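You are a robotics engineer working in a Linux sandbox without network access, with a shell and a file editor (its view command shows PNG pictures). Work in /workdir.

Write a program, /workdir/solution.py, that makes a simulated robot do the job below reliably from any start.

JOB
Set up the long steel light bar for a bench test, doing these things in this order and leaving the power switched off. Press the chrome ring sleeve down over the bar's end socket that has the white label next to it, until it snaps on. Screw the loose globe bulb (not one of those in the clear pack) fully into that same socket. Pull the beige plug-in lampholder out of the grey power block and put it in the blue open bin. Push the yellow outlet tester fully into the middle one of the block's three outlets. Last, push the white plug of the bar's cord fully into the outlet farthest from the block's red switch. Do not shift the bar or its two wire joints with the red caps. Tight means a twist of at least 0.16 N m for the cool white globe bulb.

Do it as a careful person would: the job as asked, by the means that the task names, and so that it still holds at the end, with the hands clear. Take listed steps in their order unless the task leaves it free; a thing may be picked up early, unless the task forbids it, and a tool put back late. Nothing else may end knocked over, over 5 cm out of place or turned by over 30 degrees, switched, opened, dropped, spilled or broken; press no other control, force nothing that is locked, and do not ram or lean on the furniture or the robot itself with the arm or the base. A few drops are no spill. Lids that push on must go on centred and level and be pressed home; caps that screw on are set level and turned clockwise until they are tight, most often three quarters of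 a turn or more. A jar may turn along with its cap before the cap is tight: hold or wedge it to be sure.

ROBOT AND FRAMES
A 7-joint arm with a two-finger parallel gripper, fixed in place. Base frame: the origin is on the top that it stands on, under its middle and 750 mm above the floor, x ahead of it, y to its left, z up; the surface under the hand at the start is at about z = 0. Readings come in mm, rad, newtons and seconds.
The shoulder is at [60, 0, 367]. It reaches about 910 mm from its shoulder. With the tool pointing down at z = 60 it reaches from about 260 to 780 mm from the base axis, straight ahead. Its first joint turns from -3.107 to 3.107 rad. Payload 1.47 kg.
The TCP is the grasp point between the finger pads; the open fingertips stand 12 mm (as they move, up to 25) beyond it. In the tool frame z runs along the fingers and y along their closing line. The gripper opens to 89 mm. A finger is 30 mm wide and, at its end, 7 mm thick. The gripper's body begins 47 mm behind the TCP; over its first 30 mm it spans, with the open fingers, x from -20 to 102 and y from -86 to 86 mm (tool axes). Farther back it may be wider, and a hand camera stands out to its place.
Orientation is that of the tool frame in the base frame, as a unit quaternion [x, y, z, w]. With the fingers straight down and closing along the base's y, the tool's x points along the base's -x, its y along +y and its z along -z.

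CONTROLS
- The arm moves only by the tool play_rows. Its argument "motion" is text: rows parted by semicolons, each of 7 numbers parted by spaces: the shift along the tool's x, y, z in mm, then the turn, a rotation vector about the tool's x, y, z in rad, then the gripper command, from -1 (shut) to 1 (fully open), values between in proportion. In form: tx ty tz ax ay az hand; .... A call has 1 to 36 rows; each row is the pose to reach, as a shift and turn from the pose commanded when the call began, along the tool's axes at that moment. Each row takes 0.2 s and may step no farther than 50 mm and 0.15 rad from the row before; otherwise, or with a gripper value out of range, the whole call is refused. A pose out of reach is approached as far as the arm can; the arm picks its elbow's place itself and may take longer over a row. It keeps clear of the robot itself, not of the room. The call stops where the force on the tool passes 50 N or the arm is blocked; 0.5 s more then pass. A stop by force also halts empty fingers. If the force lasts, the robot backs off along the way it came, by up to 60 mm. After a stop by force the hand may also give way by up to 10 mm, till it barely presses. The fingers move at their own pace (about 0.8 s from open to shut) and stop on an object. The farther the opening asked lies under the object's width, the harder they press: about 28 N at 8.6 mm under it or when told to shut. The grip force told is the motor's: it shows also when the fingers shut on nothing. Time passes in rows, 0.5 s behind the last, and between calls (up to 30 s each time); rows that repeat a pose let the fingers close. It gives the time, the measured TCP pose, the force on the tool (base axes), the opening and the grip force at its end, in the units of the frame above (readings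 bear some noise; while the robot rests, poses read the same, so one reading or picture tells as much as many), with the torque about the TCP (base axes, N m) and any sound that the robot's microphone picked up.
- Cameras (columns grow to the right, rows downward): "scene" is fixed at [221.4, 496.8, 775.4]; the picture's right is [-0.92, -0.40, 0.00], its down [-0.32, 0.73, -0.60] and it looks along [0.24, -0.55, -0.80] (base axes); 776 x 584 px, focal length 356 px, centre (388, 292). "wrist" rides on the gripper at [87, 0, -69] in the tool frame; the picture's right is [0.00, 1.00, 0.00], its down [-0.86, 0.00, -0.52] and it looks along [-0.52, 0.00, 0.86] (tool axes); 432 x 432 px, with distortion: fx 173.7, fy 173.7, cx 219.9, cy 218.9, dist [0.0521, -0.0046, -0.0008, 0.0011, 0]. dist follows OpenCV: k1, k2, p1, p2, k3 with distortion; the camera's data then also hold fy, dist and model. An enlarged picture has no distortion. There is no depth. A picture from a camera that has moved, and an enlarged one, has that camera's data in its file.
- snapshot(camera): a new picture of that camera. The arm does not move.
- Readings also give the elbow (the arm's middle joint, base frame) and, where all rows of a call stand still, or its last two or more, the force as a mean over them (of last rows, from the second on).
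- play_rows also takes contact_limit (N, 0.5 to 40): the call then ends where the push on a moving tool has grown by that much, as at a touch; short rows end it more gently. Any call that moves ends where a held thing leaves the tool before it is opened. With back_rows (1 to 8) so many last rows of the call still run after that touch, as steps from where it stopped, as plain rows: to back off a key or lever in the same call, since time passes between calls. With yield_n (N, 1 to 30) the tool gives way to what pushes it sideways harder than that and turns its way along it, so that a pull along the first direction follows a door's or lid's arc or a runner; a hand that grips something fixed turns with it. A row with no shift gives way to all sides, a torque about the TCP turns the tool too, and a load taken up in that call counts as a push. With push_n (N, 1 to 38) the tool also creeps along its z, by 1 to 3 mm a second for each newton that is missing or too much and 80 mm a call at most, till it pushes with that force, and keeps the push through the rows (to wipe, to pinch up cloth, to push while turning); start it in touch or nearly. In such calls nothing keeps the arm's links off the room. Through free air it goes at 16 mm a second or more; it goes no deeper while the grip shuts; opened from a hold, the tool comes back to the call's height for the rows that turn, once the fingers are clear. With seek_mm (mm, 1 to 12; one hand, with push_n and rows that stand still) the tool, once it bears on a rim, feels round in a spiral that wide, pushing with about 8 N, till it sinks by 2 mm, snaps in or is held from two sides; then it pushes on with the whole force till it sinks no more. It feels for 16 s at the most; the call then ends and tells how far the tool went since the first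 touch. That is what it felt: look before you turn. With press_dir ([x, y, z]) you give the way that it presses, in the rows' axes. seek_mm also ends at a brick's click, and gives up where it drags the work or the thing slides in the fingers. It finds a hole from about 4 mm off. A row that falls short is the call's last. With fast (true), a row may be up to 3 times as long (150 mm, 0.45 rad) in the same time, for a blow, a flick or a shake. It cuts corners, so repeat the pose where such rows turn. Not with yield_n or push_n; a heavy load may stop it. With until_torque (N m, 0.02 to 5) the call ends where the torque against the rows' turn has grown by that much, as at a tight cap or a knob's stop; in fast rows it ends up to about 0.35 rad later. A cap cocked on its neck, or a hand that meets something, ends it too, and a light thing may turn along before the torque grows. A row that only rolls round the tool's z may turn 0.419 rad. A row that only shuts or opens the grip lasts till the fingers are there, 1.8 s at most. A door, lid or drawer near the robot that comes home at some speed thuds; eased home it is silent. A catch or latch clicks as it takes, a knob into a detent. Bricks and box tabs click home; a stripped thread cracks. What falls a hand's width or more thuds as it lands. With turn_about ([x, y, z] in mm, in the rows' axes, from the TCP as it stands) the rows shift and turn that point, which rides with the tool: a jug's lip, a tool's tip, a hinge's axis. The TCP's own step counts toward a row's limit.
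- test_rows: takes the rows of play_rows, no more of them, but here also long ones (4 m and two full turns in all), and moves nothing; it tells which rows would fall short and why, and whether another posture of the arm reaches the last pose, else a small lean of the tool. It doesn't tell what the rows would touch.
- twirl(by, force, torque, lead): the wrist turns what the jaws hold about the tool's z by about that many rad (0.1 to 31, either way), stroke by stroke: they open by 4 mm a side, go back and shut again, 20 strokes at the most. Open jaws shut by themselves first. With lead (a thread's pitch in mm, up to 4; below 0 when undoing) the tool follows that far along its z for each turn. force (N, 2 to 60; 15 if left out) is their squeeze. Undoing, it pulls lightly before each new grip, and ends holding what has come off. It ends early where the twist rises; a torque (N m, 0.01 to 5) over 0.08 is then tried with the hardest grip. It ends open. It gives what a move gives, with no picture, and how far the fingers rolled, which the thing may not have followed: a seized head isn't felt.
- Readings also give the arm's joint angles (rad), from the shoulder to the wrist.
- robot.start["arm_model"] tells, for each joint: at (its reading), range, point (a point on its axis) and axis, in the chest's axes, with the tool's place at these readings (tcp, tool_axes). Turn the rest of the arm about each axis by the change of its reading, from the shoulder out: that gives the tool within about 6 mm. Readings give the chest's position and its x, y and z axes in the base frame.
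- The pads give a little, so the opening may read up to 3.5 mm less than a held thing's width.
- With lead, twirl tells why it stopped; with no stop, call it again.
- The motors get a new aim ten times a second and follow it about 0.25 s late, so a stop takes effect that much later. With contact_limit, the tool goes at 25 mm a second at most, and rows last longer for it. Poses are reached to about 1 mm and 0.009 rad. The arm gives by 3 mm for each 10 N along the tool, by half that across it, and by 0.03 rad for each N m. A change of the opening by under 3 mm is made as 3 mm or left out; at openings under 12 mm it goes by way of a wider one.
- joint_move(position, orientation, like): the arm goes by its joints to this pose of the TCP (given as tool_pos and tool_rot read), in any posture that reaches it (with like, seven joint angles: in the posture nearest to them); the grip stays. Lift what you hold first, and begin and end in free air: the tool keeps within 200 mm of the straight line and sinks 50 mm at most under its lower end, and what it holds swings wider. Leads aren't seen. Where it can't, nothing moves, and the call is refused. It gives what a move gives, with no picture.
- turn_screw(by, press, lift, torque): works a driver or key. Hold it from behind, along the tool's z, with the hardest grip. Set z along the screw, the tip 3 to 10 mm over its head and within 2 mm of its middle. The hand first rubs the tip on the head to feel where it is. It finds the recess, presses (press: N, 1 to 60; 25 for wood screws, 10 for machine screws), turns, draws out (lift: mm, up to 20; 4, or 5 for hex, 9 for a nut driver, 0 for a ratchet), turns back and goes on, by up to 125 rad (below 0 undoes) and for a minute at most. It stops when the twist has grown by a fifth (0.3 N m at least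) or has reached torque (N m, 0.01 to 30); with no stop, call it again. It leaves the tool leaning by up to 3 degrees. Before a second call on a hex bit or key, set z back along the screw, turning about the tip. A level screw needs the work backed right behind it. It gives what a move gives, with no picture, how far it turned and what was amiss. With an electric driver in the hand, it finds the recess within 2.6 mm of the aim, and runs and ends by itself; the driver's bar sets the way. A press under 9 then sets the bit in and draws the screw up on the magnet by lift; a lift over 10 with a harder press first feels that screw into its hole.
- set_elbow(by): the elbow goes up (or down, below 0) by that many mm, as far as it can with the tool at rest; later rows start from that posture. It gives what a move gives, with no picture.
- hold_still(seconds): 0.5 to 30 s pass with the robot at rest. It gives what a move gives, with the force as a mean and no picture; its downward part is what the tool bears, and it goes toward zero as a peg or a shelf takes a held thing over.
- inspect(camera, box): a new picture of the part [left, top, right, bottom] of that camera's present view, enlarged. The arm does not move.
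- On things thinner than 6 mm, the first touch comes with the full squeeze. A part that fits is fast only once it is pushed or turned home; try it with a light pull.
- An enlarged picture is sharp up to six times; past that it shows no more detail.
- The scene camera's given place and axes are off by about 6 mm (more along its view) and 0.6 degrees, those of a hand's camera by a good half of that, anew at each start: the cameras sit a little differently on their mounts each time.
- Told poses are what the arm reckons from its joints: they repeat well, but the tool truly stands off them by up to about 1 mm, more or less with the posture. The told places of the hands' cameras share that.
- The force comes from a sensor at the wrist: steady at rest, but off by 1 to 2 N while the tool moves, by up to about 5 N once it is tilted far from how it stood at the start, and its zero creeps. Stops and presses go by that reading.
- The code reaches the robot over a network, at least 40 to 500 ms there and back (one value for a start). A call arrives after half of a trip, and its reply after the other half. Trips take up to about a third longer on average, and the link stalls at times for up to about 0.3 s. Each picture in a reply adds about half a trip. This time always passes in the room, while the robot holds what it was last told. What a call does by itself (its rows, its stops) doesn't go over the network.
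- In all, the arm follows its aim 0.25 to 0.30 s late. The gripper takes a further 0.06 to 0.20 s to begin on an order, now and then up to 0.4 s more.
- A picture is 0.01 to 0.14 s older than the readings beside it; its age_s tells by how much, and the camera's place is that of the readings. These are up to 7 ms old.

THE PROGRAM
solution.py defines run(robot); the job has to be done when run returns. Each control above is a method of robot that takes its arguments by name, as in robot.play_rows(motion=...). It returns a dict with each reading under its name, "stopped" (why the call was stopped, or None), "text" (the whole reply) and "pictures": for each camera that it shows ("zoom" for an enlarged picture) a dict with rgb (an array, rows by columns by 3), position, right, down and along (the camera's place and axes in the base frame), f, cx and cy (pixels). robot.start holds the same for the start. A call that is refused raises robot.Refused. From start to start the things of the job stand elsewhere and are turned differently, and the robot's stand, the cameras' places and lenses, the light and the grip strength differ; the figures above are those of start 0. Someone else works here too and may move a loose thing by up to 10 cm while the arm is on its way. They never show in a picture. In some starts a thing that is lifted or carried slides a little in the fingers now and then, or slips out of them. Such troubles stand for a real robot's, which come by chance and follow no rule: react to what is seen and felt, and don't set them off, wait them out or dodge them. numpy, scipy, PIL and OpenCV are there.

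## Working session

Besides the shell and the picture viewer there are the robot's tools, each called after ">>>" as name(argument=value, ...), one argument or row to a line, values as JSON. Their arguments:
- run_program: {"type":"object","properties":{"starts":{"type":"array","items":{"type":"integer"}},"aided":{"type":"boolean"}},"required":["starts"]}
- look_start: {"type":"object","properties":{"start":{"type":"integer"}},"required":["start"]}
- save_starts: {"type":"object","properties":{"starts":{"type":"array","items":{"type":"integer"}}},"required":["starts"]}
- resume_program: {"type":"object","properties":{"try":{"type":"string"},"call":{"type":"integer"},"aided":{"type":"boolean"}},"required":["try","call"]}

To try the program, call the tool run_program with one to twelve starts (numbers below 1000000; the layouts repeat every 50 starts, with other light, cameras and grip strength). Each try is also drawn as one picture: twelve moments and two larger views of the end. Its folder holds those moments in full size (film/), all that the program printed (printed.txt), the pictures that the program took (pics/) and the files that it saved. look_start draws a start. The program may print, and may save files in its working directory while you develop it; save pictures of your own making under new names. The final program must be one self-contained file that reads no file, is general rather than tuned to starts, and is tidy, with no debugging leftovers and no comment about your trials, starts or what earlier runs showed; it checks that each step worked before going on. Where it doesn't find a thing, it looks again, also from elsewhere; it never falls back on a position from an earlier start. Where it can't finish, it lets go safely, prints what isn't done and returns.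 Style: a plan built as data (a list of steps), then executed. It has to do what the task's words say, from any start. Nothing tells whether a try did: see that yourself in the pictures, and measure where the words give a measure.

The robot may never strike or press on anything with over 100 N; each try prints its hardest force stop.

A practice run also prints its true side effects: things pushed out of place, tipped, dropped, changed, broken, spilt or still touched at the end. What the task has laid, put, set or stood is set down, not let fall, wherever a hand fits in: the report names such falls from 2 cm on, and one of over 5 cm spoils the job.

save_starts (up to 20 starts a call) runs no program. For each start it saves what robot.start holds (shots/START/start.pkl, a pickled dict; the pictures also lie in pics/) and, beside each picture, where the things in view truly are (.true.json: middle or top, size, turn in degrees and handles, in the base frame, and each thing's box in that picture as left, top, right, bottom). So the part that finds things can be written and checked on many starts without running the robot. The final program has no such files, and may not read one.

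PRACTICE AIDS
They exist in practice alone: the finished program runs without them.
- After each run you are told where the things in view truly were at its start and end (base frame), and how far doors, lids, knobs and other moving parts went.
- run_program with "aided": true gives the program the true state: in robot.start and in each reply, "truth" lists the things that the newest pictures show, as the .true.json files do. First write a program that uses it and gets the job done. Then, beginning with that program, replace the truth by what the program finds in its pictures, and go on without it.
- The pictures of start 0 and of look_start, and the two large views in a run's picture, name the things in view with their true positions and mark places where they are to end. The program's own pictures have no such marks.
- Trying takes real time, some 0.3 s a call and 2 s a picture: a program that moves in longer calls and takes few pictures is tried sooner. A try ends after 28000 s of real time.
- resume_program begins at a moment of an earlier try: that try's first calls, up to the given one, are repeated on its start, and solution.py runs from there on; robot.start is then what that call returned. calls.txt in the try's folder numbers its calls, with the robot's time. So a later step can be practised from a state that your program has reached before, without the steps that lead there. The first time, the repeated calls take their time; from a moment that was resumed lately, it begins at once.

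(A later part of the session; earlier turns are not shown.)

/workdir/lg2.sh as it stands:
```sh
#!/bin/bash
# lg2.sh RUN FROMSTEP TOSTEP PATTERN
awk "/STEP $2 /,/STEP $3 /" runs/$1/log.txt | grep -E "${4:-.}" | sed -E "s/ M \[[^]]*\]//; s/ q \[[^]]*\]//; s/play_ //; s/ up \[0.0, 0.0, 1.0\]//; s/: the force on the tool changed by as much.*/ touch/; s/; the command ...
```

```bash
cd /workdir; cut -c1-100 runs/085_start222/log.txt; grep -o "heard.*" runs/085_start222/log.txt;  W=200 ./lg2.sh 082_start207 10 11 | head -70
```

```text
STEP 8 push the tester into the middle outlet after call 152
#153 play_ _pi2>press_home>grip t804 [ 272.5 -251.3  169.6] F [-0.6  0.3  0.1] M [-0.04, -0.11, 0.01
#154 joint _pi2>press_home>approach>travel t806 [ 237.9 -245.4  187.5] F [0.  0.1 0.4] M [-0.01, -0.
#155 play_ _pi2>press_home>line t809 [ 238.2 -245.5  127.5] F [-0.5 -0.2  0.2] M [0.03, -0.08, -0.01
#156 play_ _pi2>press_home>grip t810 [ 238.3 -245.6  127.7] F [-0.4  0.   0.2] M [0.0, -0.07, -0.01]
#157 play_ _pi2>press_home>line t812 [ 237.9 -245.3  114.6] F [-0.4  0.   0.2] M [0.0, -0.08, -0.01]
#158 play_ _pi2>press_home>grip t813 [ 237.9 -245.3  114.7] F [-0.3 -0.2  0.4] M [0.03, -0.06, -0.01
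#159 play_ _pi2>press_home>line t815 [ 238.1 -245.8  188.4] F [-0.2  0.2  0.4] M [-0.04, -0.05, -0.0
PRINT While trying to push the tester into the middle outlet: the tester did not snap in.
#160 play_ recover>line t816 [ 238.2 -245.6  187.9] F [-0.3  0.2  0.5] M [-0.03, -0.07, -0.02] w 0.0
#161 play_ _pi2>plug_in>make_ready>find>lookouts>look_at>grip t818 [ 238.2 -245.9  188.6] F [-0.5  0
#162 joint _pi2>plug_in>make_ready>find>lookouts>look_at>go>approach>travel t820 [ 340.4 -148.3  199
#163 joint _pi2>plug_in>make_ready>find>lookouts>look_at>go>approach>travel t822 [388.1   6.8 212.9]
#164 pic 0 _pi2>plug_in>make_ready>find>wide
   SEE TESTER 0.40 [218.4  71.6  15.5] yaw 169 up [0.0, -1.0, 0.0] TRUE [([219.0, 75.0, 14.0], -109.
   slow search 4
#165 joint _pi2>plug_in>make_ready>find>examine>look_at>go>approach>travel t828 [385.3  69.6 245.5] 
#166 joint _pi2>plug_in>make_ready>find>examine>look_at>go>approach>travel t829 [341.1 157.8 284. ] 
#167 joint _pi2>plug_in>make_ready>find>examine>look_at>go>approach>travel t832 [274.6 144.9 180.8] 
#168 joint _pi2>plug_in>make_ready>find>examine>look_at>go>approach>travel t833 [203.  105.7 108.9] 
#169 pic 1 _pi2>plug_in>make_ready>find>examine>zoom
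   SEE TESTER 0.74 [219.2  75.2  13.5] yaw 161 up [0.0, 0.0, 1.0] TRUE [([219.0, 75.0, 14.0], -109.0
   slow search 4
#170 joint _pi2>plug_in>make_ready>take_up>pick>approach>travel t839 [224.3  71.4 118.3] F [-0.5  0.
#171 joint _pi2>plug_in>make_ready>take_up>pick>approach>travel t842 [265.9  59.4 135.7] F [-0.1  0.
#172 play_ _pi2>plug_in>make_ready>take_up>pick>grip t843 [265.9  59.5 135.7] F [0.  0.  0.2] M [-0.
#173 pic 2 _pi2>plug_in>make_ready>take_up>pick>track>zoom
   SEE TESTER 0.83 [219.   75.5  13.5] yaw 161 up [0.0, 0.0, 1.0] TRUE [([219.0, 75.0, 14.0], -109.0
#174 play_ _pi2>plug_in>make_ready>take_up>pick>line t844 [266.   59.3  75.7] F [-0.5  0.1  0.1] M [
#175 pic 3 _pi2>plug_in>make_ready>take_up>pick>track>zoom
   SEE TESTER 0.74 [219.2  75.4  13.5] yaw 161 up [0.0, 0.0, 1.0] TRUE [([219.0, 75.0, 14.0], -109.0
#176 play_ _pi2>plug_in>make_ready>take_up>pick>settle>line t846 [266.   59.3  75.7] F [-0.4  0.2  0
#177 play_ _pi2>plug_in>make_ready>take_up>pick>line t848 [242.   67.7  31.8] F [-0.4 -0.1  0. ] M [
#178 play_ _pi2>plug_in>make_ready>take_up>pick>grip t850 [242.1  67.8  31.8] F [-0.4  0.2  0.3] M [
#179 play_ _pi2>plug_in>make_ready>lift>line t851 [241.7  67.3 102. ] F [-0.1  0.  -0.7] M [0.0, -0.
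#180 joint _pi2>plug_in>make_ready>lay>lay>carry>approach>travel t855 [420.9  31.3 102.1] F [-0.4 -0
#181 play_ _pi2>plug_in>make_ready>lay>lay>set_down>line t858 [420.   31.1  51.9] F [-0.4  0.2 -0.9]
#182 play_ _pi2>plug_in>make_ready>lay>lay>set_down>touch_down>line t861 [420.8  31.9  36.2] F [-0.1
#183 play_ _pi2>plug_in>make_ready>lay>lay>set_down>let_go>grip t862 [419.9  31.3  36.1] F [-0.3  0.
#184 play_ _pi2>plug_in>make_ready>lay>lay>set_down>let_go>line t864 [418.9   5.7  79.5] F [-0.3  0.
#185 play_ _pi2>plug_in>make_ready>lay>lay>set_down>let_go>line t866 [419.1   5.3 139.3] F [0.1 0.2 
#186 joint _pi2>plug_in>make_ready>find>examine>look_at>go>approach>travel t867 [406.4   1.  160.8] 
#187 joint _pi2>plug_in>make_ready>find>examine>look_at>go>approach>travel t869 [417.9  55.2 113.8] 
#188 pic 4 _pi2>plug_in>make_ready>find>examine>zoom
   SEE TESTER 0.68 [421.3  57.4  13.5] yaw 90 up [0.0, 0.0, 1.0] TRUE [([420.0, 56.0, 14.0], 180.0, 
   slow search 4
#189 joint _pi2>plug_in>make_ready>take_up>pick>approach>travel t874 [417.6  55.8 164. ] F [-0.4  0.
#190 joint _pi2>plug_in>make_ready>take_up>pick>approach>travel t877 [389.1 100.3 131.7] F [-0.3  0.
#191 joint _pi2>plug_in>make_ready>take_up>pick>approach>travel t879 [422.  103.6 165.3] F [0.  0.1 
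#192 joint _pi2>plug_in>make_ready>take_up>pick>approach>travel t880 [422.  104.4 115.5] F [-0.3  0.
#193 play_ _pi2>plug_in>make_ready>take_up>pick>grip t881 [421.8 104.3 115.9] F [-0.1  0.2  0.3] M [
#194 pic 5 _pi2>plug_in>make_ready>take_up>pick>track>zoom
   SEE TESTER 0.76 [420.5  56.7  13.5] yaw 90 up [0.0, 0.0, 1.0] TRUE [([420.0, 56.0, 14.0], 180.0, 
#195 play_ _pi2>plug_in>make_ready>take_up>pick>line t882 [421.3 103.5  55.1] F [-0.6  0.4  0.1] M [
#196 pic 6 _pi2>plug_in>make_ready>take_up>pick>track>zoom
   SEE TESTER 0.08 [420.9  61.1  13.5] yaw 90 up [0.0, 0.0, 1.0] TRUE [([438.0, 109.0, 14.0], -180.0
PRINT Looking again: the tester is no longer where it was.
#197 joint _pi2>plug_in>make_ready>find>examine>look_at>go>approach>travel t885 [387.4 106.8 102.8] 
#198 joint _pi2>plug_in>make_ready>find>examine>look_at>go>approach>travel t887 [399.9  97.1  98.5] 
#199 joint _pi2>plug_in>make_ready>find>examine>look_at>go>approach>travel t889 [417.1  56.  114.1] 
#200 pic 7 _pi2>plug_in>make_ready>find>examine>zoom
   SEE TESTER 0.78 [439.1 110.4  13.5] yaw 90 up [0.0, 0.0, 1.0] TRUE [([438.0, 109.0, 14.0], -180.0
   slow search 4
#201 joint _pi2>plug_in>make_ready>find>examine>look_at>go>approach>travel t894 [418.9  81.4 161.5] 
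#202 joint _pi2>plug_in>make_ready>find>examine>look_at>go>approach>travel t896 [419.4 104.9 111.4] 
#203 pic 8 _pi2>plug_in>make_ready>find>examine>zoom
   SEE TESTER 0.64 [439.2 110.4  13.5] yaw 90 up [0.0, 0.0, 1.0] TRUE [([438.0, 109.0, 14.0], -180.0
   slow search 4
#204 joint _pi2>plug_in>make_ready>take_up>pick>approach>travel t901 [419.4 104.4 161.4] F [ 0.1 -0.
#205 joint _pi2>plug_in>make_ready>take_up>pick>approach>travel t903 [405.8 156.1 122.8] F [-0.6  0.
#206 joint _pi2>plug_in>make_ready>take_up>pick>approach>travel t905 [408.6 157.1 120.1] F [0.  0.4 
#207 joint _pi2>plug_in>make_ready>take_up>pick>approach>travel t907 [439.4 156.9 165.6] F [0.2 0.1 
#208 joint _pi2>plug_in>make_ready>take_up>pick>approach>travel t908 [439.8 156.5 115.1] F [-0.5  0.
#209 play_ _pi2>plug_in>make_ready>take_up>pick>grip t909 [439.6 156.7 115.5] F [-0.2  0.3  0.2] M [
#210 pic 9 _pi2>plug_in>make_ready>take_up>pick>track>zoom
   SEE TESTER 0.75 [438.5 109.8  13.5] yaw 90 up [0.0, 0.0, 1.0] TRUE [([438.0, 109.0, 14.0], -180.0
#211 play_ _pi2>plug_in>make_ready>take_up>pick>line t910 [439.7 156.9  55.8] F [-0.6  1.   0. ] M [
#212 pic 10 _pi2>plug_in>make_ready>take_up>pick>track>zoom
   SEE TESTER 0.72 [438.6 109.8  13.5] yaw 90 up [0.0, 0.0, 1.0] TRUE [([438.0, 109.0, 14.0], -180.0
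#213 play_ _pi2>plug_in>make_ready>take_up>pick>settle>line t912 [437.4 155.9  55.1] F [-0.4  0.4  0
#214 play_ _pi2>plug_in>make_ready>take_up>pick>settle>line t912 [438.2 156.4  56. ] F [-0.5  0.5  0
#215 play_ _pi2>plug_in>make_ready>take_up>pick>line t915 [438.7 113.9  28.3] F [-0.3  0.2  0.2] M [
#216 play_ _pi2>plug_in>make_ready>take_up>pick>grip t917 [438.7 114.4  28.5] F [-0.4  0.1  0.8] M [
#217 play_ _pi2>plug_in>make_ready>lift>line t918 [438.8 113.8  99.2] F [-0.3  0.3 -0.1] M [0.0, -0.
#218 joint _pi2>plug_in>make_ready>lay>lay>carry>approach>travel t921 [435.7 101.6 171.8] F [-0.5 -0
#219 joint _pi2>plug_in>make_ready>lay>lay>carry>approach>travel t923 [432.2  89.8 195.9] F [-0.5  0
#220 joint _pi2>plug_in>make_ready>lay>lay>carry>approach>travel t924 [429.9  76.8 205.5] F [-0.1  0
#221 joint _pi2>plug_in>make_ready>lay>lay>carry>approach>travel t925 [426.9  64.3 200.7] F [-0.1  0
#222 joint _pi2>plug_in>make_ready>lay>lay>carry>approach>travel t926 [423.4  51.7 180.2] F [0.1 0.1
#223 joint _pi2>plug_in>make_ready>lay>lay>carry>approach>travel t928 [421.   40.2 111.4] F [-0.3  0
#224 play_ _pi2>plug_in>make_ready>lay>lay>set_down>line t930 [420.5  40.4  61.4] F [-0.3  0.5 -0.2]
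#225 play_ _pi2>plug_in>make_ready>lay>lay>set_down>touch_down>line t934 [420.8  39.9  41.1] F [0.1 
#226 play_ _pi2>plug_in>make_ready>lay>lay>set_down>let_go>grip t935 [420.8  39.9  41. ] F [-0.4  0.
#227 play_ _pi2>plug_in>make_ready>lay>lay>set_down>let_go>line t936 [420.4  12.4  82.9] F [-0.2  0.
#228 play_ _pi2>plug_in>make_ready>lay>lay>set_down>let_go>line t938 [419.9  12.6 142.6] F [-0.2  0.
#229 joint _pi2>plug_in>make_ready>find>examine>look_at>go>approach>travel t939 [403.7   6.6 173.6] 
#230 joint _pi2>plug_in>make_ready>find>examine>look_at>go>approach>travel t941 [417.4  55.1 137.5] 
#231 pic 11 _pi2>plug_in>make_ready>find>examine>zoom
   SEE TESTER 0.62 [422.5  54.9  37. ] yaw -89 up [1.0, 0.0, 0.0] TRUE [([421.0, 55.0, 36.0], 180.0,
   slow search 4
#232 joint _pi2>plug_in>make_ready>find>examine>study>look_at>go>approach>travel t947 [444.1  83.4 1
#233 pic 12 _pi2>plug_in>make_ready>find>examine>study>zoom
#234 joint _pi2>plug_in>make_ready>find>examine>study>look_at>go>approach>travel t948 [445.3  75.3 1
#235 joint _pi2>plug_in>make_ready>find>examine>study>look_at>go>approach>travel t949 [446.6  66.9 1
#236 joint _pi2>plug_in>make_ready>find>examine>study>look_at>go>approach>travel t950 [447.4  58.2 2
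#237 joint _pi2>plug_in>make_ready>find>examine>study>look_at>go>approach>travel t951 [449.2  50.2 1
#238 joint _pi2>plug_in>make_ready>find>examine>study>look_at>go>approach>travel t953 [449.8  42.  1
#239 joint _pi2>plug_in>make_ready>find>examine>study>look_at>go>approach>travel t954 [451.1  33.5 1
#240 pic 13 _pi2>plug_in>make_ready>find>examine>study>zoom
   SEE TESTER 0.48 [422.   54.9  37. ] yaw 90 up [1.0, 0.0, 0.0] TRUE [([421.0, 55.0, 36.0], 180.0, 
   slow search 12
   ANYHOW 15 s
   SEE TESTER 0.54 [421.5  55.2  35.8] yaw 112 up [1.0, -0.01, 0.01] TRUE [([421.0, 55.0, 36.0], 180
#241 joint _pi2>plug_in>make_ready>take_up>pick>approach>travel t982 [451.9  34.  201.5] F [-0.5  0.
#242 joint _pi2>plug_in>make_ready>take_up>pick>approach>travel t984 [412.6  84.6 165.5] F [0.2 0.3 
#243 joint _pi2>plug_in>make_ready>take_up>pick>approach>travel t986 [421.6 119.1 171. ] F [-0.1  0.
#244 joint _pi2>plug_in>make_ready>take_up>pick>approach>travel t987 [421.6 119.3 121.6] F [-0.5  0.
#245 play_ _pi2>plug_in>make_ready>take_up>pick>grip t988 [421.9 119.2 121.6] F [-0.3  0.5  0.1] M [
#246 pic 14 _pi2>plug_in>make_ready>take_up>pick>track>zoom
   SEE TESTER 0.74 [421.6  54.9  37. ] yaw 90 up [1.0, 0.0, 0.0] TRUE [([421.0, 55.0, 36.0], 180.0, 
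#247 play_ _pi2>plug_in>make_ready>take_up>pick>line t990 [422.1 118.5  61.3] F [-0.1 -0.5  0. ] M [
#248 pic 15 _pi2>plug_in>make_ready>take_up>pick>track>zoom
   SEE TESTER 0.76 [421.3  54.7  37. ] yaw 90 up [1.0, 0.0, 0.0] TRUE [([421.0, 55.0, 36.0], 180.0, 
#249 play_ _pi2>plug_in>make_ready>take_up>pick>settle>line t991 [422.5 119.   61.4] F [-0.3  0.6  0
#250 play_ _pi2>plug_in>make_ready>take_up>pick>line t994 [421.5  76.7  34.8] F [-0.1  0.4  0.1] M [
#251 play_ _pi2>plug_in>make_ready>take_up>pick>grip t995 [421.7  77.   34.3] F [0.  0.3 0.5] M [0.0
#252 play_ _pi2>plug_in>make_ready>lift>line t997 [421.5  76.6 104.2] F [-0.4  0.2 -0.7] M [-0.03, -
#253 joint _pi2>plug_in>make_ready>lay>lay>carry>approach>travel t1000 [421.2  73.6 147.1] F [-0.8  
#254 joint _pi2>plug_in>make_ready>lay>lay>carry>approach>travel t1001 [421.9  70.1 160.4] F [-0.2  
#255 joint _pi2>plug_in>make_ready>lay>lay>carry>approach>travel t1003 [421.5  67.1 164.9] F [-0.2  
#256 joint _pi2>plug_in>make_ready>lay>lay>carry>approach>travel t1004 [420.9  63.9 160.9] F [-0.5  
#257 joint _pi2>plug_in>make_ready>lay>lay>carry>approach>travel t1005 [420.6  60.5 147.6] F [-0.1  
#258 joint _pi2>plug_in>make_ready>lay>lay>carry>approach>travel t1006 [421.2  57.8 105.1] F [ 0.   
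#259 play_ _pi2>plug_in>make_ready>lay>lay>set_down>line t1009 [420.7  57.3  55. ] F [-0.1  0.2 -0.1
#260 play_ _pi2>plug_in>make_ready>lay>lay>set_down>touch_down>line t1012 [421.3  57.5  35.8] F [-0.
#261 play_ _pi2>plug_in>make_ready>lay>lay>set_down>let_go>grip t1014 [421.3  57.5  35.8] F [-0.3 -0
#262 play_ _pi2>plug_in>make_ready>lay>lay>set_down>let_go>line t1015 [420.4  30.3  78.1] F [-0.2  0
#263 play_ _pi2>plug_in>make_ready>lay>lay>set_down>let_go>line t1016 [420.2  31.1 137.5] F [-0.2  0
#264 joint _pi2>plug_in>make_ready>find>examine>look_at>go>approach>travel t1018 [402.3   9.5 157.3]
#265 joint _pi2>plug_in>make_ready>find>examine>look_at>go>approach>travel t1019 [418.3  55.  113.5]
#266 pic 16 _pi2>plug_in>make_ready>find>examine>zoom
   SEE TESTER 0.65 [422.1  54.9  13.5] yaw -91 up [0.0, 0.0, -1.0] TRUE [([421.0, 56.0, 14.0], 180.0
   slow search 4
#267 joint _pi2>plug_in>make_ready>take_up>pick>approach>travel t1025 [418.1  55.  163.2] F [-0.4  0
#268 joint _pi2>plug_in>make_ready>take_up>pick>approach>travel t1027 [397.  101.9 133.2] F [-0.1  0
#269 joint _pi2>plug_in>make_ready>take_up>pick>approach>travel t1029 [395.4 110.  129.9] F [-0.8 -0
#270 joint _pi2>plug_in>make_ready>take_up>pick>approach>travel t1031 [423.2 124.4 160.3] F [-0.4  0
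#271 joint _pi2>plug_in>make_ready>take_up>pick>approach>travel t1032 [423.5 123.8 110.2] F [-0.5  0
#272 play_ _pi2>plug_in>make_ready>take_up>pick>grip t1033 [423.4 124.  110.6] F [-0.2  0.4  0.6] M 
#273 pic 17 _pi2>plug_in>make_ready>take_up>pick>track>zoom
   SEE TESTER 0.80 [421.9  54.7  13.5] yaw -90 up [0.0, 0.0, -1.0] TRUE [([421.0, 56.0, 14.0], 180.0
#274 play_ _pi2>plug_in>make_ready>take_up>pick>line t1034 [422.5 124.2  51.2] F [-0.1  0.3  0.3] M 
#275 pic 18 _pi2>plug_in>make_ready>take_up>pick>track>zoom
   SEE TESTER 0.78 [421.7  54.9  13.5] yaw -90 up [0.0, 0.0, -1.0] TRUE [([421.0, 56.0, 14.0], 180.0
#276 play_ _pi2>plug_in>make_ready>take_up>pick>settle>line t1036 [422.3 124.   51.1] F [-0.1  0.4 -
#277 play_ _pi2>plug_in>make_ready>take_up>pick>line t1038 [422.3  80.2  27.1] F [-0.2  0.5  0.4] M 
#278 play_ _pi2>plug_in>make_ready>take_up>pick>grip t1040 [422.3  80.5  27.2] F [-0.3  0.4  0.6] M 
#279 play_ _pi2>plug_in>make_ready>lift>line t1042 [422.5  80.1  97.3] F [-0.4  0.5 -0.8] M [-0.07, 
#280 joint _pi2>plug_in>carry>approach>travel t1043 [394.5  26.1 108.8] F [-0.2  0.4 -0.3] M [-0.01,
#281 joint _pi2>plug_in>carry>approach>travel t1045 [365.9 -28.1 119.9] F [ 0.   0.3 -0.7] M [-0.05,
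#282 joint _pi2>plug_in>carry>approach>travel t1046 [337.4 -82.3 131.8] F [-0.5  0.5 -0.3] M [-0.03,
#283 joint _pi2>plug_in>carry>approach>travel t1048 [ 308.9 -136.1  142.2] F [-0.3  0.4 -0.4] M [-0.
#284 joint _pi2>plug_in>carry>approach>travel t1049 [ 280.7 -191.   154.3] F [-0.6  0.2 -0.3] M [-0.
#285 joint _pi2>plug_in>carry>approach>travel t1050 [ 252.  -245.4  165.4] F [-0.3  0.3 -0.3] M [-0.
#286 play_ _pi2>plug_in>start_in_outlet>line_up>line t1053 [ 252.8 -245.2  117.4] F [-0.7  0.4 -0.5]
#287 pic 19 _pi2>plug_in>start_in_outlet>line_up>follow_slide>zoom
   HELD tester world error of new held [-0.1  0.2 -0.3] tilt 0 
#288 play_ _pi2>plug_in>start_in_outlet>line_up>settle>line t1057 [ 252.7 -245.3  107.8] F [-0.2  0.
#289 play_ _pi2>plug_in>start_in_outlet>slide_over>settle>line t1058 [ 252.5 -245.1  107.7] F [-0.3 
#290 play_ _pi2>plug_in>start_in_outlet>touch_down>line t1060 [ 251.9 -245.1  100.2] F [-0.1  0.7  1
#291 play_ _pi2>plug_in>start_in_outlet t1077 [ 252.4 -245.3  100.2] F [0.5 2.1 9.2] M [0.09, 0.2, -
#292 play_ _pi2>plug_in>start_in_outlet>line t1078 [ 249.7 -245.5  105.2] F [-0.6  0.1 -0.3] M [-0.0
#293 pic 20 _pi2>plug_in>start_in_outlet>follow_slide>zoom
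   HELD tester world error of new held [-0.   0.4 -0.1] tilt 0 
#294 play_ _pi2>plug_in>start_in_outlet>slide_over>settle>line t1082 [ 255.7 -245.4  104.8] F [-0.4 
#295 play_ _pi2>plug_in>start_in_outlet>touch_down>line t1084 [ 256.1 -245.7  100.2] F [-0.1  0.7  0
#296 play_ _pi2>plug_in>start_in_outlet t1101 [ 255.9 -246.2  100.3] F [1.  0.1 7.8] M [-0.01, -0.01
#297 play_ _pi2>plug_in>start_in_outlet>line t1102 [ 252.7 -244.3  105. ] F [ 0.2  0.2 -0.3] M [-0.0
#298 pic 21 _pi2>plug_in>start_in_outlet>follow_slide>zoom
   HELD tester world error of new held [-0.   0.2  0.1] tilt 1 
#299 play_ _pi2>plug_in>start_in_outlet>slide_over>settle>line t1107 [ 248.3 -244.8  104.7] F [-0.2 
#300 play_ _pi2>plug_in>start_in_outlet>touch_down>line t1108 [ 248.6 -244.8  100. ] F [0.2 0.4 0.6]
#301 play_ _pi2>plug_in>start_in_outlet t1126 [ 248.3 -244.9  100. ] F [ 1.1 -1.3  5.5] M [-0.1, 0.0
#302 play_ _pi2>plug_in>start_in_outlet>line t1127 [ 246.6 -244.2  105.3] F [ 0.1  0.6 -0.2] M [-0.0
#303 pic 22 _pi2>plug_in>start_in_outlet>follow_slide>zoom
   HELD tester world error of new held [ 0.1  0.2 -0.2] tilt 0 
#304 play_ _pi2>plug_in>start_in_outlet>slide_over>settle>line t1130 [ 251.2 -244.   105.8] F [-0.3 
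#305 play_ _pi2>plug_in>start_in_outlet>touch_down>line t1132 [ 251.8 -244.2  100.1] F [0.1 0.7 0.9]
#306 play_ _pi2>plug_in>start_in_outlet t1149 [ 252.  -245.2  100.2] F [ 0.7  2.7 10.1] M [0.11, 0.1
#307 play_ _pi2>plug_in>start_in_outlet>line t1150 [ 250.1 -244.4  105.1] F [-0.2 -0.1 -0.1] M [0.01
#308 pic 23 _pi2>plug_in>start_in_outlet>follow_slide>zoom
   HELD tester world error of new held [-0.5 -0.3  0.1] tilt 0 
#309 play_ _pi2>plug_in>start_in_outlet>slide_over>settle>line t1154 [ 252.9 -246.8  104.5] F [ 0.  
#310 play_ _pi2>plug_in>start_in_outlet>touch_down>line t1156 [ 253.2 -246.8  100.2] F [-0.1  0.1  0
#311 play_ _pi2>plug_in>start_in_outlet t1163 [ 251.7 -244.7   89.7] F [ 0.4 -0.6  0.9] M [-0.07, 0.
#312 play_ _pi2>plug_in>start_in_outlet>press>nudge t1164 [ 251.7 -244.8   89.7] F [-0.3  0.   3.8] 
#313 play_ _pi2>plug_in>start_in_outlet>press>nudge t1165 [ 252.  -244.9   89.5] F [-1.2  1.2  9.8] 
#314 play_ _pi2>plug_in>start_in_outlet>press>nudge t1166 [ 251.8 -244.7   89.4] F [ 0.  -0.6 11.2] 
#315 play_ _pi2>plug_in>start_in_outlet>press>nudge t1167 [ 251.7 -244.5   88.8] F [-0.4 -0.7 13.3] 
#316 play_ _pi2>plug_in>start_in_outlet>press>nudge t1168 [ 251.7 -244.6   88.8] F [ 0.8  0.3 14.2] 
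#317 play_ _pi2>plug_in>start_in_outlet>add_load>nudge t1168 [ 251.7 -244.7   88.8] F [-0.4 -0.2  4.
#318 play_ _pi2>plug_in>start_in_outlet>is_caught>nudge t1170 [ 251.6 -244.1   88.8] F [-1.3 -5.5  2
#319 play_ _pi2>plug_in>start_in_outlet>is_caught>nudge t1170 [ 251.5 -244.9   88.7] F [-0.1  3.4  4
#320 play_ _pi2>plug_in>start_in_outlet>is_caught>nudge t1171 [ 251.5 -244.7   88.7] F [-0.7  0.5  4
#321 play_ _pi2>plug_in>start_in_outlet>let_go>grip t1173 [ 251.5 -244.7   88.6] F [-0.5  0.3  0.3] 
#322 play_ _pi2>plug_in>start_in_outlet>let_go>line t1174 [ 277.  -244.2  131.5] F [-0.4 -0.1  0.7] 
#323 play_ _pi2>plug_in>start_in_outlet>let_go>line t1176 [ 276.8 -244.3  191.8] F [-0.2  0.  -0.1] 
#324 play_ _pi2>plug_in>press_home>grip t1178 [ 276.9 -244.4  191.6] F [-0.2  0.1 -0.2] M [-0.01, -0
#325 joint _pi2>plug_in>press_home>approach>travel t1179 [ 238.2 -245.1  187.6] F [ 0.1  0.1 -0.3] M
#326 play_ _pi2>plug_in>press_home>line t1182 [ 238.  -245.2  127.6] F [-0.3  0.2  0.5] M [-0.03, -0
#327 play_ _pi2>plug_in>press_home>grip t1183 [ 238.1 -245.3  127.8] F [-0.3  0.2  0.4] M [-0.03, -0
#328 play_ _pi2>plug_in>press_home>line t1184 [ 238.2 -245.7  124.7] F [-0.4  0.   0.3] M [0.0, -0.0
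#329 play_ _pi2>plug_in>press_home>press>nudge t1186 [ 238.3 -245.8  124.6] F [-1.   1.   2.8] M [0.
#330 play_ _pi2>plug_in>press_home>press>nudge t1186 [ 238.6 -246.1  124.4] F [-1.2  0.4  7.1] M [0.
#331 play_ _pi2>plug_in>press_home>press>nudge t1187 [ 239.3 -246.1  124.3] F [-1.  -0.1  9.1] M [0.
#332 play_ _pi2>plug_in>press_home>press>nudge t1188 [ 239.2 -246.3  124.2] F [ 0.   0.9 13.3] M [0.
#333 play_ _pi2>plug_in>press_home>press>nudge t1189 [ 239.  -246.4  124. ] F [-0.3  0.3 15.4] M [0.
#334 play_ _pi2>plug_in>press_home>press>nudge t1190 [ 238.4 -246.2  123.6] F [ 0.2  0.6 16.7] M [-0
#335 play_ _pi2>plug_in>press_home>press>nudge t1191 [ 237.9 -245.7  123.3] F [-0.1  0.7 18.6] M [-0
#336 play_ _pi2>plug_in>press_home>press>nudge t1192 [ 238.3 -244.6  122.5] F [ 0.4  0.4 20. ] M [-0
#337 play_ _pi2>plug_in>press_home>press>nudge t1193 [ 238.  -243.8  120.7] F [ 0.3  0.  19.8] M [-0
#338 play_ _pi2>plug_in>press_home>press>nudge t1194 [ 237.7 -244.   119.6] F [-0.2 -1.1 21.3] M [-0
#339 play_ _pi2>plug_in>press_home>press>nudge t1195 [ 237.6 -244.4  119.4] F [-0.6 -0.6 23.8] M [-0
#340 play_ _pi2>plug_in>press_home>press>nudge t1196 [ 236.8 -244.6  119.1] F [-1.2  0.3 28.3] M [-0
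#341 play_ _pi2>plug_in>press_home>press>nudge t1196 [ 236.5 -244.5  119. ] F [-2.1 -0.6 30.9] M [-0
#342 play_ _pi2>plug_in>press_home>press>nudge t1197 [ 235.6 -244.5  118.9] F [-1.5 -0.8 32.4] M [-0
#343 play_ _pi2>plug_in>press_home>press>nudge t1198 [ 235.5 -244.6  118.9] F [-0.5  0.5 35.3] M [-0
#344 play_ _pi2>plug_in>press_home>press>nudge t1199 [ 235.5 -244.5  118.9] F [-0.5 -0.5 37.3] M [-0
#345 play_ _pi2>plug_in>press_home>add_load>nudge t1200 [ 235.5 -244.1  119.5] F [-0.2 -0.5  1.4] M 
#346 play_ _pi2>plug_in>press_home>grip t1201 [ 235.5 -244.   119.5] F [-0.6  0.2  0.2] M [-0.01, -0
#347 play_ _pi2>plug_in>press_home>line t1203 [ 238.2 -244.4  188.4] F [-0.4 -0.1  0.2] M [0.01, -0.
PRINT The job is done.
CPU 79.624571761
heard: snap']
STEP 10 bring the plug across the bar after call 408
#409 joint cross_bar>fetch>find>lookouts>look_at>go>approach>travel t696 [ 73.6 297.2 204.7] F [ 0.6 -0.1 -0.3] w 60.4 
#410 pic 63 cross_bar>fetch>find>zoom
 CAPS black [1, 1] white [0, 0]
 SEE PLUG 0.34 [ 70.7 269.7 8. ] yaw -1 TRUE [([71, 270, 8], -91, 92)]
#411 joint cross_bar>fetch>find>examine>look_at>go>approach>travel t698 [ 71.6 275.1 94.1] F [0.1 0.2 0.1] w 60.4 
#412 pic 64 cross_bar>fetch>find>examine>zoom
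 CAPS black [1, 1] white [0, 0]
 SEE PLUG 0.44 [ 71. 269.8 8. ] yaw -2 TRUE [([71, 270, 8], -91, 92)]
#413 joint cross_bar>fetch>pick>approach>travel t701 [ 71.5 284.7 108.6] F [0.2 0. 0.2] w 60.4 
#414 joint cross_bar>fetch>pick>approach>travel t703 [ 71.9 289.9 137. ] F [ 0.2 -0.1 -0.1] w 60.4 
#415 cross_bar>fetch>pick>grip t704 [ 71.8 289.6 136.6] F [0.2 0.3 0.2] w 31.6 
#416 pic 65 cross_bar>fetch>pick>track>zoom
 CAPS black [1, 1] white [0, 0]
 SEE PLUG 0.43 [ 71.3 269.3 8. ] yaw -1 TRUE [([71, 270, 8], -91, 92)]
#417 cross_bar>fetch>pick>line t706 [ 71.7 288.6 76.3] F [0.5 0.1 0.2] w 31.6 
#418 pic 66 cross_bar>fetch>pick>track>zoom
 CAPS black [1, 1] white [0, 0]
 SEE PLUG 0.47 [ 70.5 269.6 8. ] yaw -2 TRUE [([71, 270, 8], -91, 92)]
#419 cross_bar>fetch>pick>settle>line t707 [ 71. 289.8 76.7] F [0.4 0.4 0.2] w 31.6 
#420 cross_bar>fetch>pick>line t710 [ 71.1 274.8 35.6] F [-0.2 -0.1 1. ] w 31.2 ["stopped in row 7 touch
#421 cross_bar>fetch>pick>grip t712 [ 70.8 277.3 38. ] F [1.2 0.7 8. ] w 0.0 
#422 cross_bar>fetch>pick>grip t714 [ 70.7 276.9 38.1] F [0.3 0.3 0.4] w 30.8 
#423 cross_bar>fetch>pick>line t715 [ 70.7 289.1 76.1] F [0. 0.4 0.3] w 30.8 
PRINT Looking again: the fingers did not shut on the plug.
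#424 cross_bar>fetch>find>examine>look_at>grip t716 [ 70.7 289. 76. ] F [ 0.1 0.1 -0.1] w 60.0 
#425 joint cross_bar>fetch>find>examine>look_at>go>approach>travel t718 [ 71.6 283.1 133.3] F [0.1 0.3 0.1] w 60.0 
#426 joint cross_bar>fetch>find>examine>look_at>go>approach>travel t720 [ 71.8 274.6 93.8] F [ 0. 0.6 -0.1] w 60.0 
#427 pic 67 cross_bar>fetch>find>examine>zoom
 CAPS black [1, 1] white [-2, 0]
 SEE PLUG 0.46 [ 70. 264.6 8. ] yaw -5 TRUE [([70, 265, 8], -93, 92)]
#428 joint cross_bar>fetch>pick>approach>travel t723 [ 72. 282.2 158.4] F [0.1 0.7 0.1] w 60.0 
#429 joint cross_bar>fetch>pick>approach>travel t724 [ 71.9 284.4 136.8] F [-0.2 0.2 0.4] w 60.0 
#430 cross_bar>fetch>pick>grip t726 [ 71.9 284.3 136.7] F [-0.1 0. 0.5] w 30.8 
#431 pic 68 cross_bar>fetch>pick>track>zoom
 CAPS black [1, 1] white [-2, 0]
 SEE PLUG 0.42 [ 69.8 264.1 8. ] yaw -4 TRUE [([70, 265, 8], -93, 92)]
#432 cross_bar>fetch>pick>line t727 [ 71.3 283.5 76.5] F [-0.4 0.3 0.6] w 30.8 
#433 pic 69 cross_bar>fetch>pick>track>zoom
 CAPS black [1, 1] white [-2, 0]
 SEE PLUG 0.43 [ 69.5 263.9 8. ] yaw -3 TRUE [([70, 265, 8], -93, 92)]
#434 cross_bar>fetch>pick>settle>line t729 [ 70.3 284.1 76.6] F [-0.2 0.4 0.5] w 30.8 
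#435 cross_bar>fetch>pick>line t732 [ 69.8 269.2 35.6] F [-0.1 -0.1 1.2] w 30.8 ["stopped in row 7 touch
#436 cross_bar>fetch>pick>grip t733 [ 70.2 271.3 38. ] F [0.8 0.8 8.5] w 0.0 
#437 cross_bar>fetch>pick>grip t735 [ 70.2 271.3 38.4] F [0. 0.2 0.4] w 30.8 
#438 cross_bar>fetch>pick>line t736 [ 70.1 283.7 76. ] F [0.1 0.2 0.2] w 30.8 
PRINT Looking again: the fingers did not shut on the plug.
#439 cross_bar>fetch>find>examine>look_at>grip t738 [ 70.1 283.8 75.9] F [0.1 0.3 0.3] w 60.0 
#440 joint cross_bar>fetch>find>examine>look_at>go>approach>travel t740 [ 70.5 277.6 133. ] F [0. 0. 0.3] w 60.0 
#441 joint cross_bar>fetch>find>examine>look_at>go>approach>travel t742 [ 70.6 269.7 93.6] F [0.2 0.3 0.4] w 60.0 
#442 pic 70 cross_bar>fetch>find>examine>zoom
 CAPS black [1, 1] white [-3, 0]
 SEE PLUG 0.45 [ 70.5 258.4 8. ] yaw -3 TRUE [([71, 259, 8], -92, 92)]
PRINT While trying to bring the plug across the bar: there is no way to reach it.
#443 recover>line t744 [ 70.4 269.2 169.9] F [0. 0.3 0. ] w 60.0 
#444 joint cross_bar>fetch>find>examine>look_at>go>approach>travel t746 [ 71.7 263.8 94.1] F [ 0.1 0.5 -0.1] w 60.0 
#445 pic 71 cross_bar>fetch>find>examine>zoom
 CAPS black [1, 1] white [-3, 0]
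 SEE PLUG 0.45 [ 70.7 258.7 8. ] yaw -3 TRUE [([71, 259, 8], -92, 92)]
PRINT While trying to bring the plug across the bar: there is no way to reach it.
#446 recover>line t749 [ 71.6 263.3 170.5] F [-0.1 0. -0.2] w 60.0 
#447 joint cross_bar>fetch>find>examine>look_at>go>approach>travel t750 [ 71.4 263.9 94.3] F [-0.1 0.2 -0.1] w 60.0 
#448 pic 72 cross_bar>fetch>find>examine>zoom
 CAPS black [1, 1] white [-3, 0]
 SEE PLUG 0.45 [ 70.6 258.6 8. ] yaw -3 TRUE [([71, 259, 8], -92, 92)]
PRINT While trying to bring the plug across the bar: there is no way to reach it.
#449 recover>line t753 [ 71.8 263.3 170.2] F [-0.1 0.1 -0.1] w 60.0 
#450 joint cross_bar>fetch>find>examine>look_at>go>approach>travel t754 [ 72.2 264.1 94.2] F [0. 0.4 0. ] w 60.0 
#451 pic 73 cross_bar>fetch>find>examine>zoom
 CAPS black [1, 1] white [-3, 0]
```

```bash
cd /workdir; rm hooks.py; for r in 074_start31 075_start57 076_start81 082_start231 082_start207; do echo == $r; grep -E "cross_bar>fetch>pick>(settle|line|grip)|SEE PLUG" runs/$r/log.txt | head -12 | tail -7| sed -E 's/M \[.*\] w/w/; s/q \[[^]]*\]//; s/play_ cross_bar>fetch>//' | cut -c1-130; done; python sp.py 082_start207 "cross_bar.*(track|examine)" 3 450 raw
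```

```text
== 074_start31
   SEE PLUG 0.43 [ 72.1 270.    8. ] yaw -1 up [0.0, 0.0, 1.0] TRUE [([71.0, 270.0, 8.0], -91.0, 92)]
#471 pick>settle>line t975 [ 72.2 285.3  78.3] F [ 0.   0.  -0.3] w 31.2  
#472 pick>line t978 [ 72.  273.6  34. ] F [-0.3 -0.5  1.9] w 30.8  ["stopped in row 7: the force on the tool changed by as much as
#473 pick>grip t979 [ 72.  273.8  34.3] F [0.1 0.2 0.6] w 23.9  
   SEE PLUG 0.47 [397.2 245.5   8. ] yaw 99 up [0.0, 0.0, 1.0] TRUE [([395.0, 245.0, 10.0], 9.0, 90)]
   SEE PLUG 0.45 [396.5 245.2   8. ] yaw 99 up [0.0, 0.0, 1.0] TRUE [([395.0, 245.0, 10.0], 9.0, 90)]
   SEE PLUG 0.47 [396.  244.1   8. ] yaw 103 up [0.0, 0.0, 1.0] TRUE [([395.0, 245.0, 10.0], 9.0, 90)]
== 075_start57
   SEE PLUG 0.50 [ 72.  270.8   8. ] yaw -2 up [0.0, 0.0, 1.0] TRUE [([71.0, 270.0, 8.0], -91.0, 92)]
#313 pick>settle>line t567 [ 73.5 284.9  77.6] F [-0.5 -0.2  0.2] w 31.1  
#314 pick>line t570 [ 72.5 274.   34.1] F [-0.5 -0.4  2. ] w 30.7  ["stopped in row 7: the force on the tool changed by as much as
#315 pick>grip t572 [ 72.5 273.9  34.4] F [-0.3  0.2  0.6] w 24.1  
   SEE PLUG 0.45 [398.9 243.2   8. ] yaw 97 up [0.0, 0.0, 1.0] TRUE [([397.0, 243.0, 10.0], 9.0, 90)]
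   SEE PLUG 0.43 [399.1 243.    8. ] yaw 98 up [0.0, 0.0, 1.0] TRUE [([397.0, 243.0, 10.0], 9.0, 90)]
   SEE PLUG 0.46 [398.6 241.8   8. ] yaw 102 up [0.0, 0.0, 1.0] TRUE [([397.0, 243.0, 10.0], 9.0, 90)]
== 076_start81
   SEE PLUG 0.44 [ 70.1 270.7   8. ] yaw -2 up [0.0, 0.0, 1.0] TRUE [([71.0, 270.0, 8.0], -90.0, 92)]
#309 pick>settle>line t504 [ 70.9 285.8  77.8] F [ 0.1  0.3 -0.2] w 31.2  
#310 pick>line t506 [ 70.2 274.   33.9] F [ 0.1 -0.1  2.1] w 31.2  ["stopped in row 7: the force on the tool changed by as much as
#311 pick>grip t508 [ 70.1 273.9  34.1] F [0.  0.2 0.2] w 23.9  
   SEE PLUG 0.42 [396.9 248.8   8. ] yaw 97 up [0.0, 0.0, 1.0] TRUE [([397.0, 248.0, 10.0], 8.0, 90)]
   SEE PLUG 0.43 [396.8 248.9   8. ] yaw 97 up [0.0, 0.0, 1.0] TRUE [([397.0, 248.0, 10.0], 8.0, 90)]
   SEE PLUG 0.44 [395.5 248.1   8. ] yaw 100 up [0.0, 0.0, 1.0] TRUE [([397.0, 248.0, 10.0], 8.0, 90)]
== 082_start231
   SEE PLUG 0.47 [ 71.1 270.5   8. ] yaw -2 up [0.0, 0.0, 1.0] TRUE [([71.0, 270.0, 8.0], -91.0, 92)]
#336 pick>settle>line t535 [ 72.3 285.5  77.6] F [-0.8  0.1 -0.3] w 31.2  
#337 pick>line t538 [ 71.7 274.1  34.1] F [-0.8 -0.4  1.9] w 31.2  ["stopped in row 7: the force on the tool changed by as much as
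#338 pick>grip t539 [ 71.7 274.1  34.2] F [-0.9 -0.2 -0.1] w 23.9  
   SEE PLUG 0.45 [396.  244.6   8. ] yaw 98 up [0.0, 0.0, 1.0] TRUE [([395.0, 244.0, 10.0], 10.0, 90)]
   SEE PLUG 0.43 [396. 244.   8.] yaw 99 up [0.0, 0.0, 1.0] TRUE [([395.0, 244.0, 10.0], 10.0, 90)]
   SEE PLUG 0.43 [395.  242.7   8. ] yaw 101 up [0.0, 0.0, 1.0] TRUE [([395.0, 244.0, 10.0], 10.0, 90)]
== 082_start207
   SEE PLUG 0.47 [ 70.5 269.6   8. ] yaw -2 up [0.0, 0.0, 1.0] TRUE [([71.0, 270.0, 8.0], -91.0, 92)]
#419 pick>settle>line t707 [ 71.  289.8  76.7] F [0.4 0.4 0.2] w 31.6  
#420 pick>line t710 [ 71.1 274.8  35.6] F [-0.2 -0.1  1. ] w 31.2  ["stopped in row 7: the force on the tool changed by as much as
#421 pick>grip t712 [ 70.8 277.3  38. ] F [1.2 0.7 8. ] w 0.0  
#422 pick>grip t714 [ 70.7 276.9  38.1] F [0.3 0.3 0.4] w 30.8  
#423 pick>line t715 [ 70.7 289.1  76.1] F [0.  0.4 0.3] w 30.8  
   SEE PLUG 0.46 [ 70.  264.6   8. ] yaw -5 up [0.0, 0.0, 1.0] TRUE [([70.0, 265.0, 8.0], -93.0, 92)]
```

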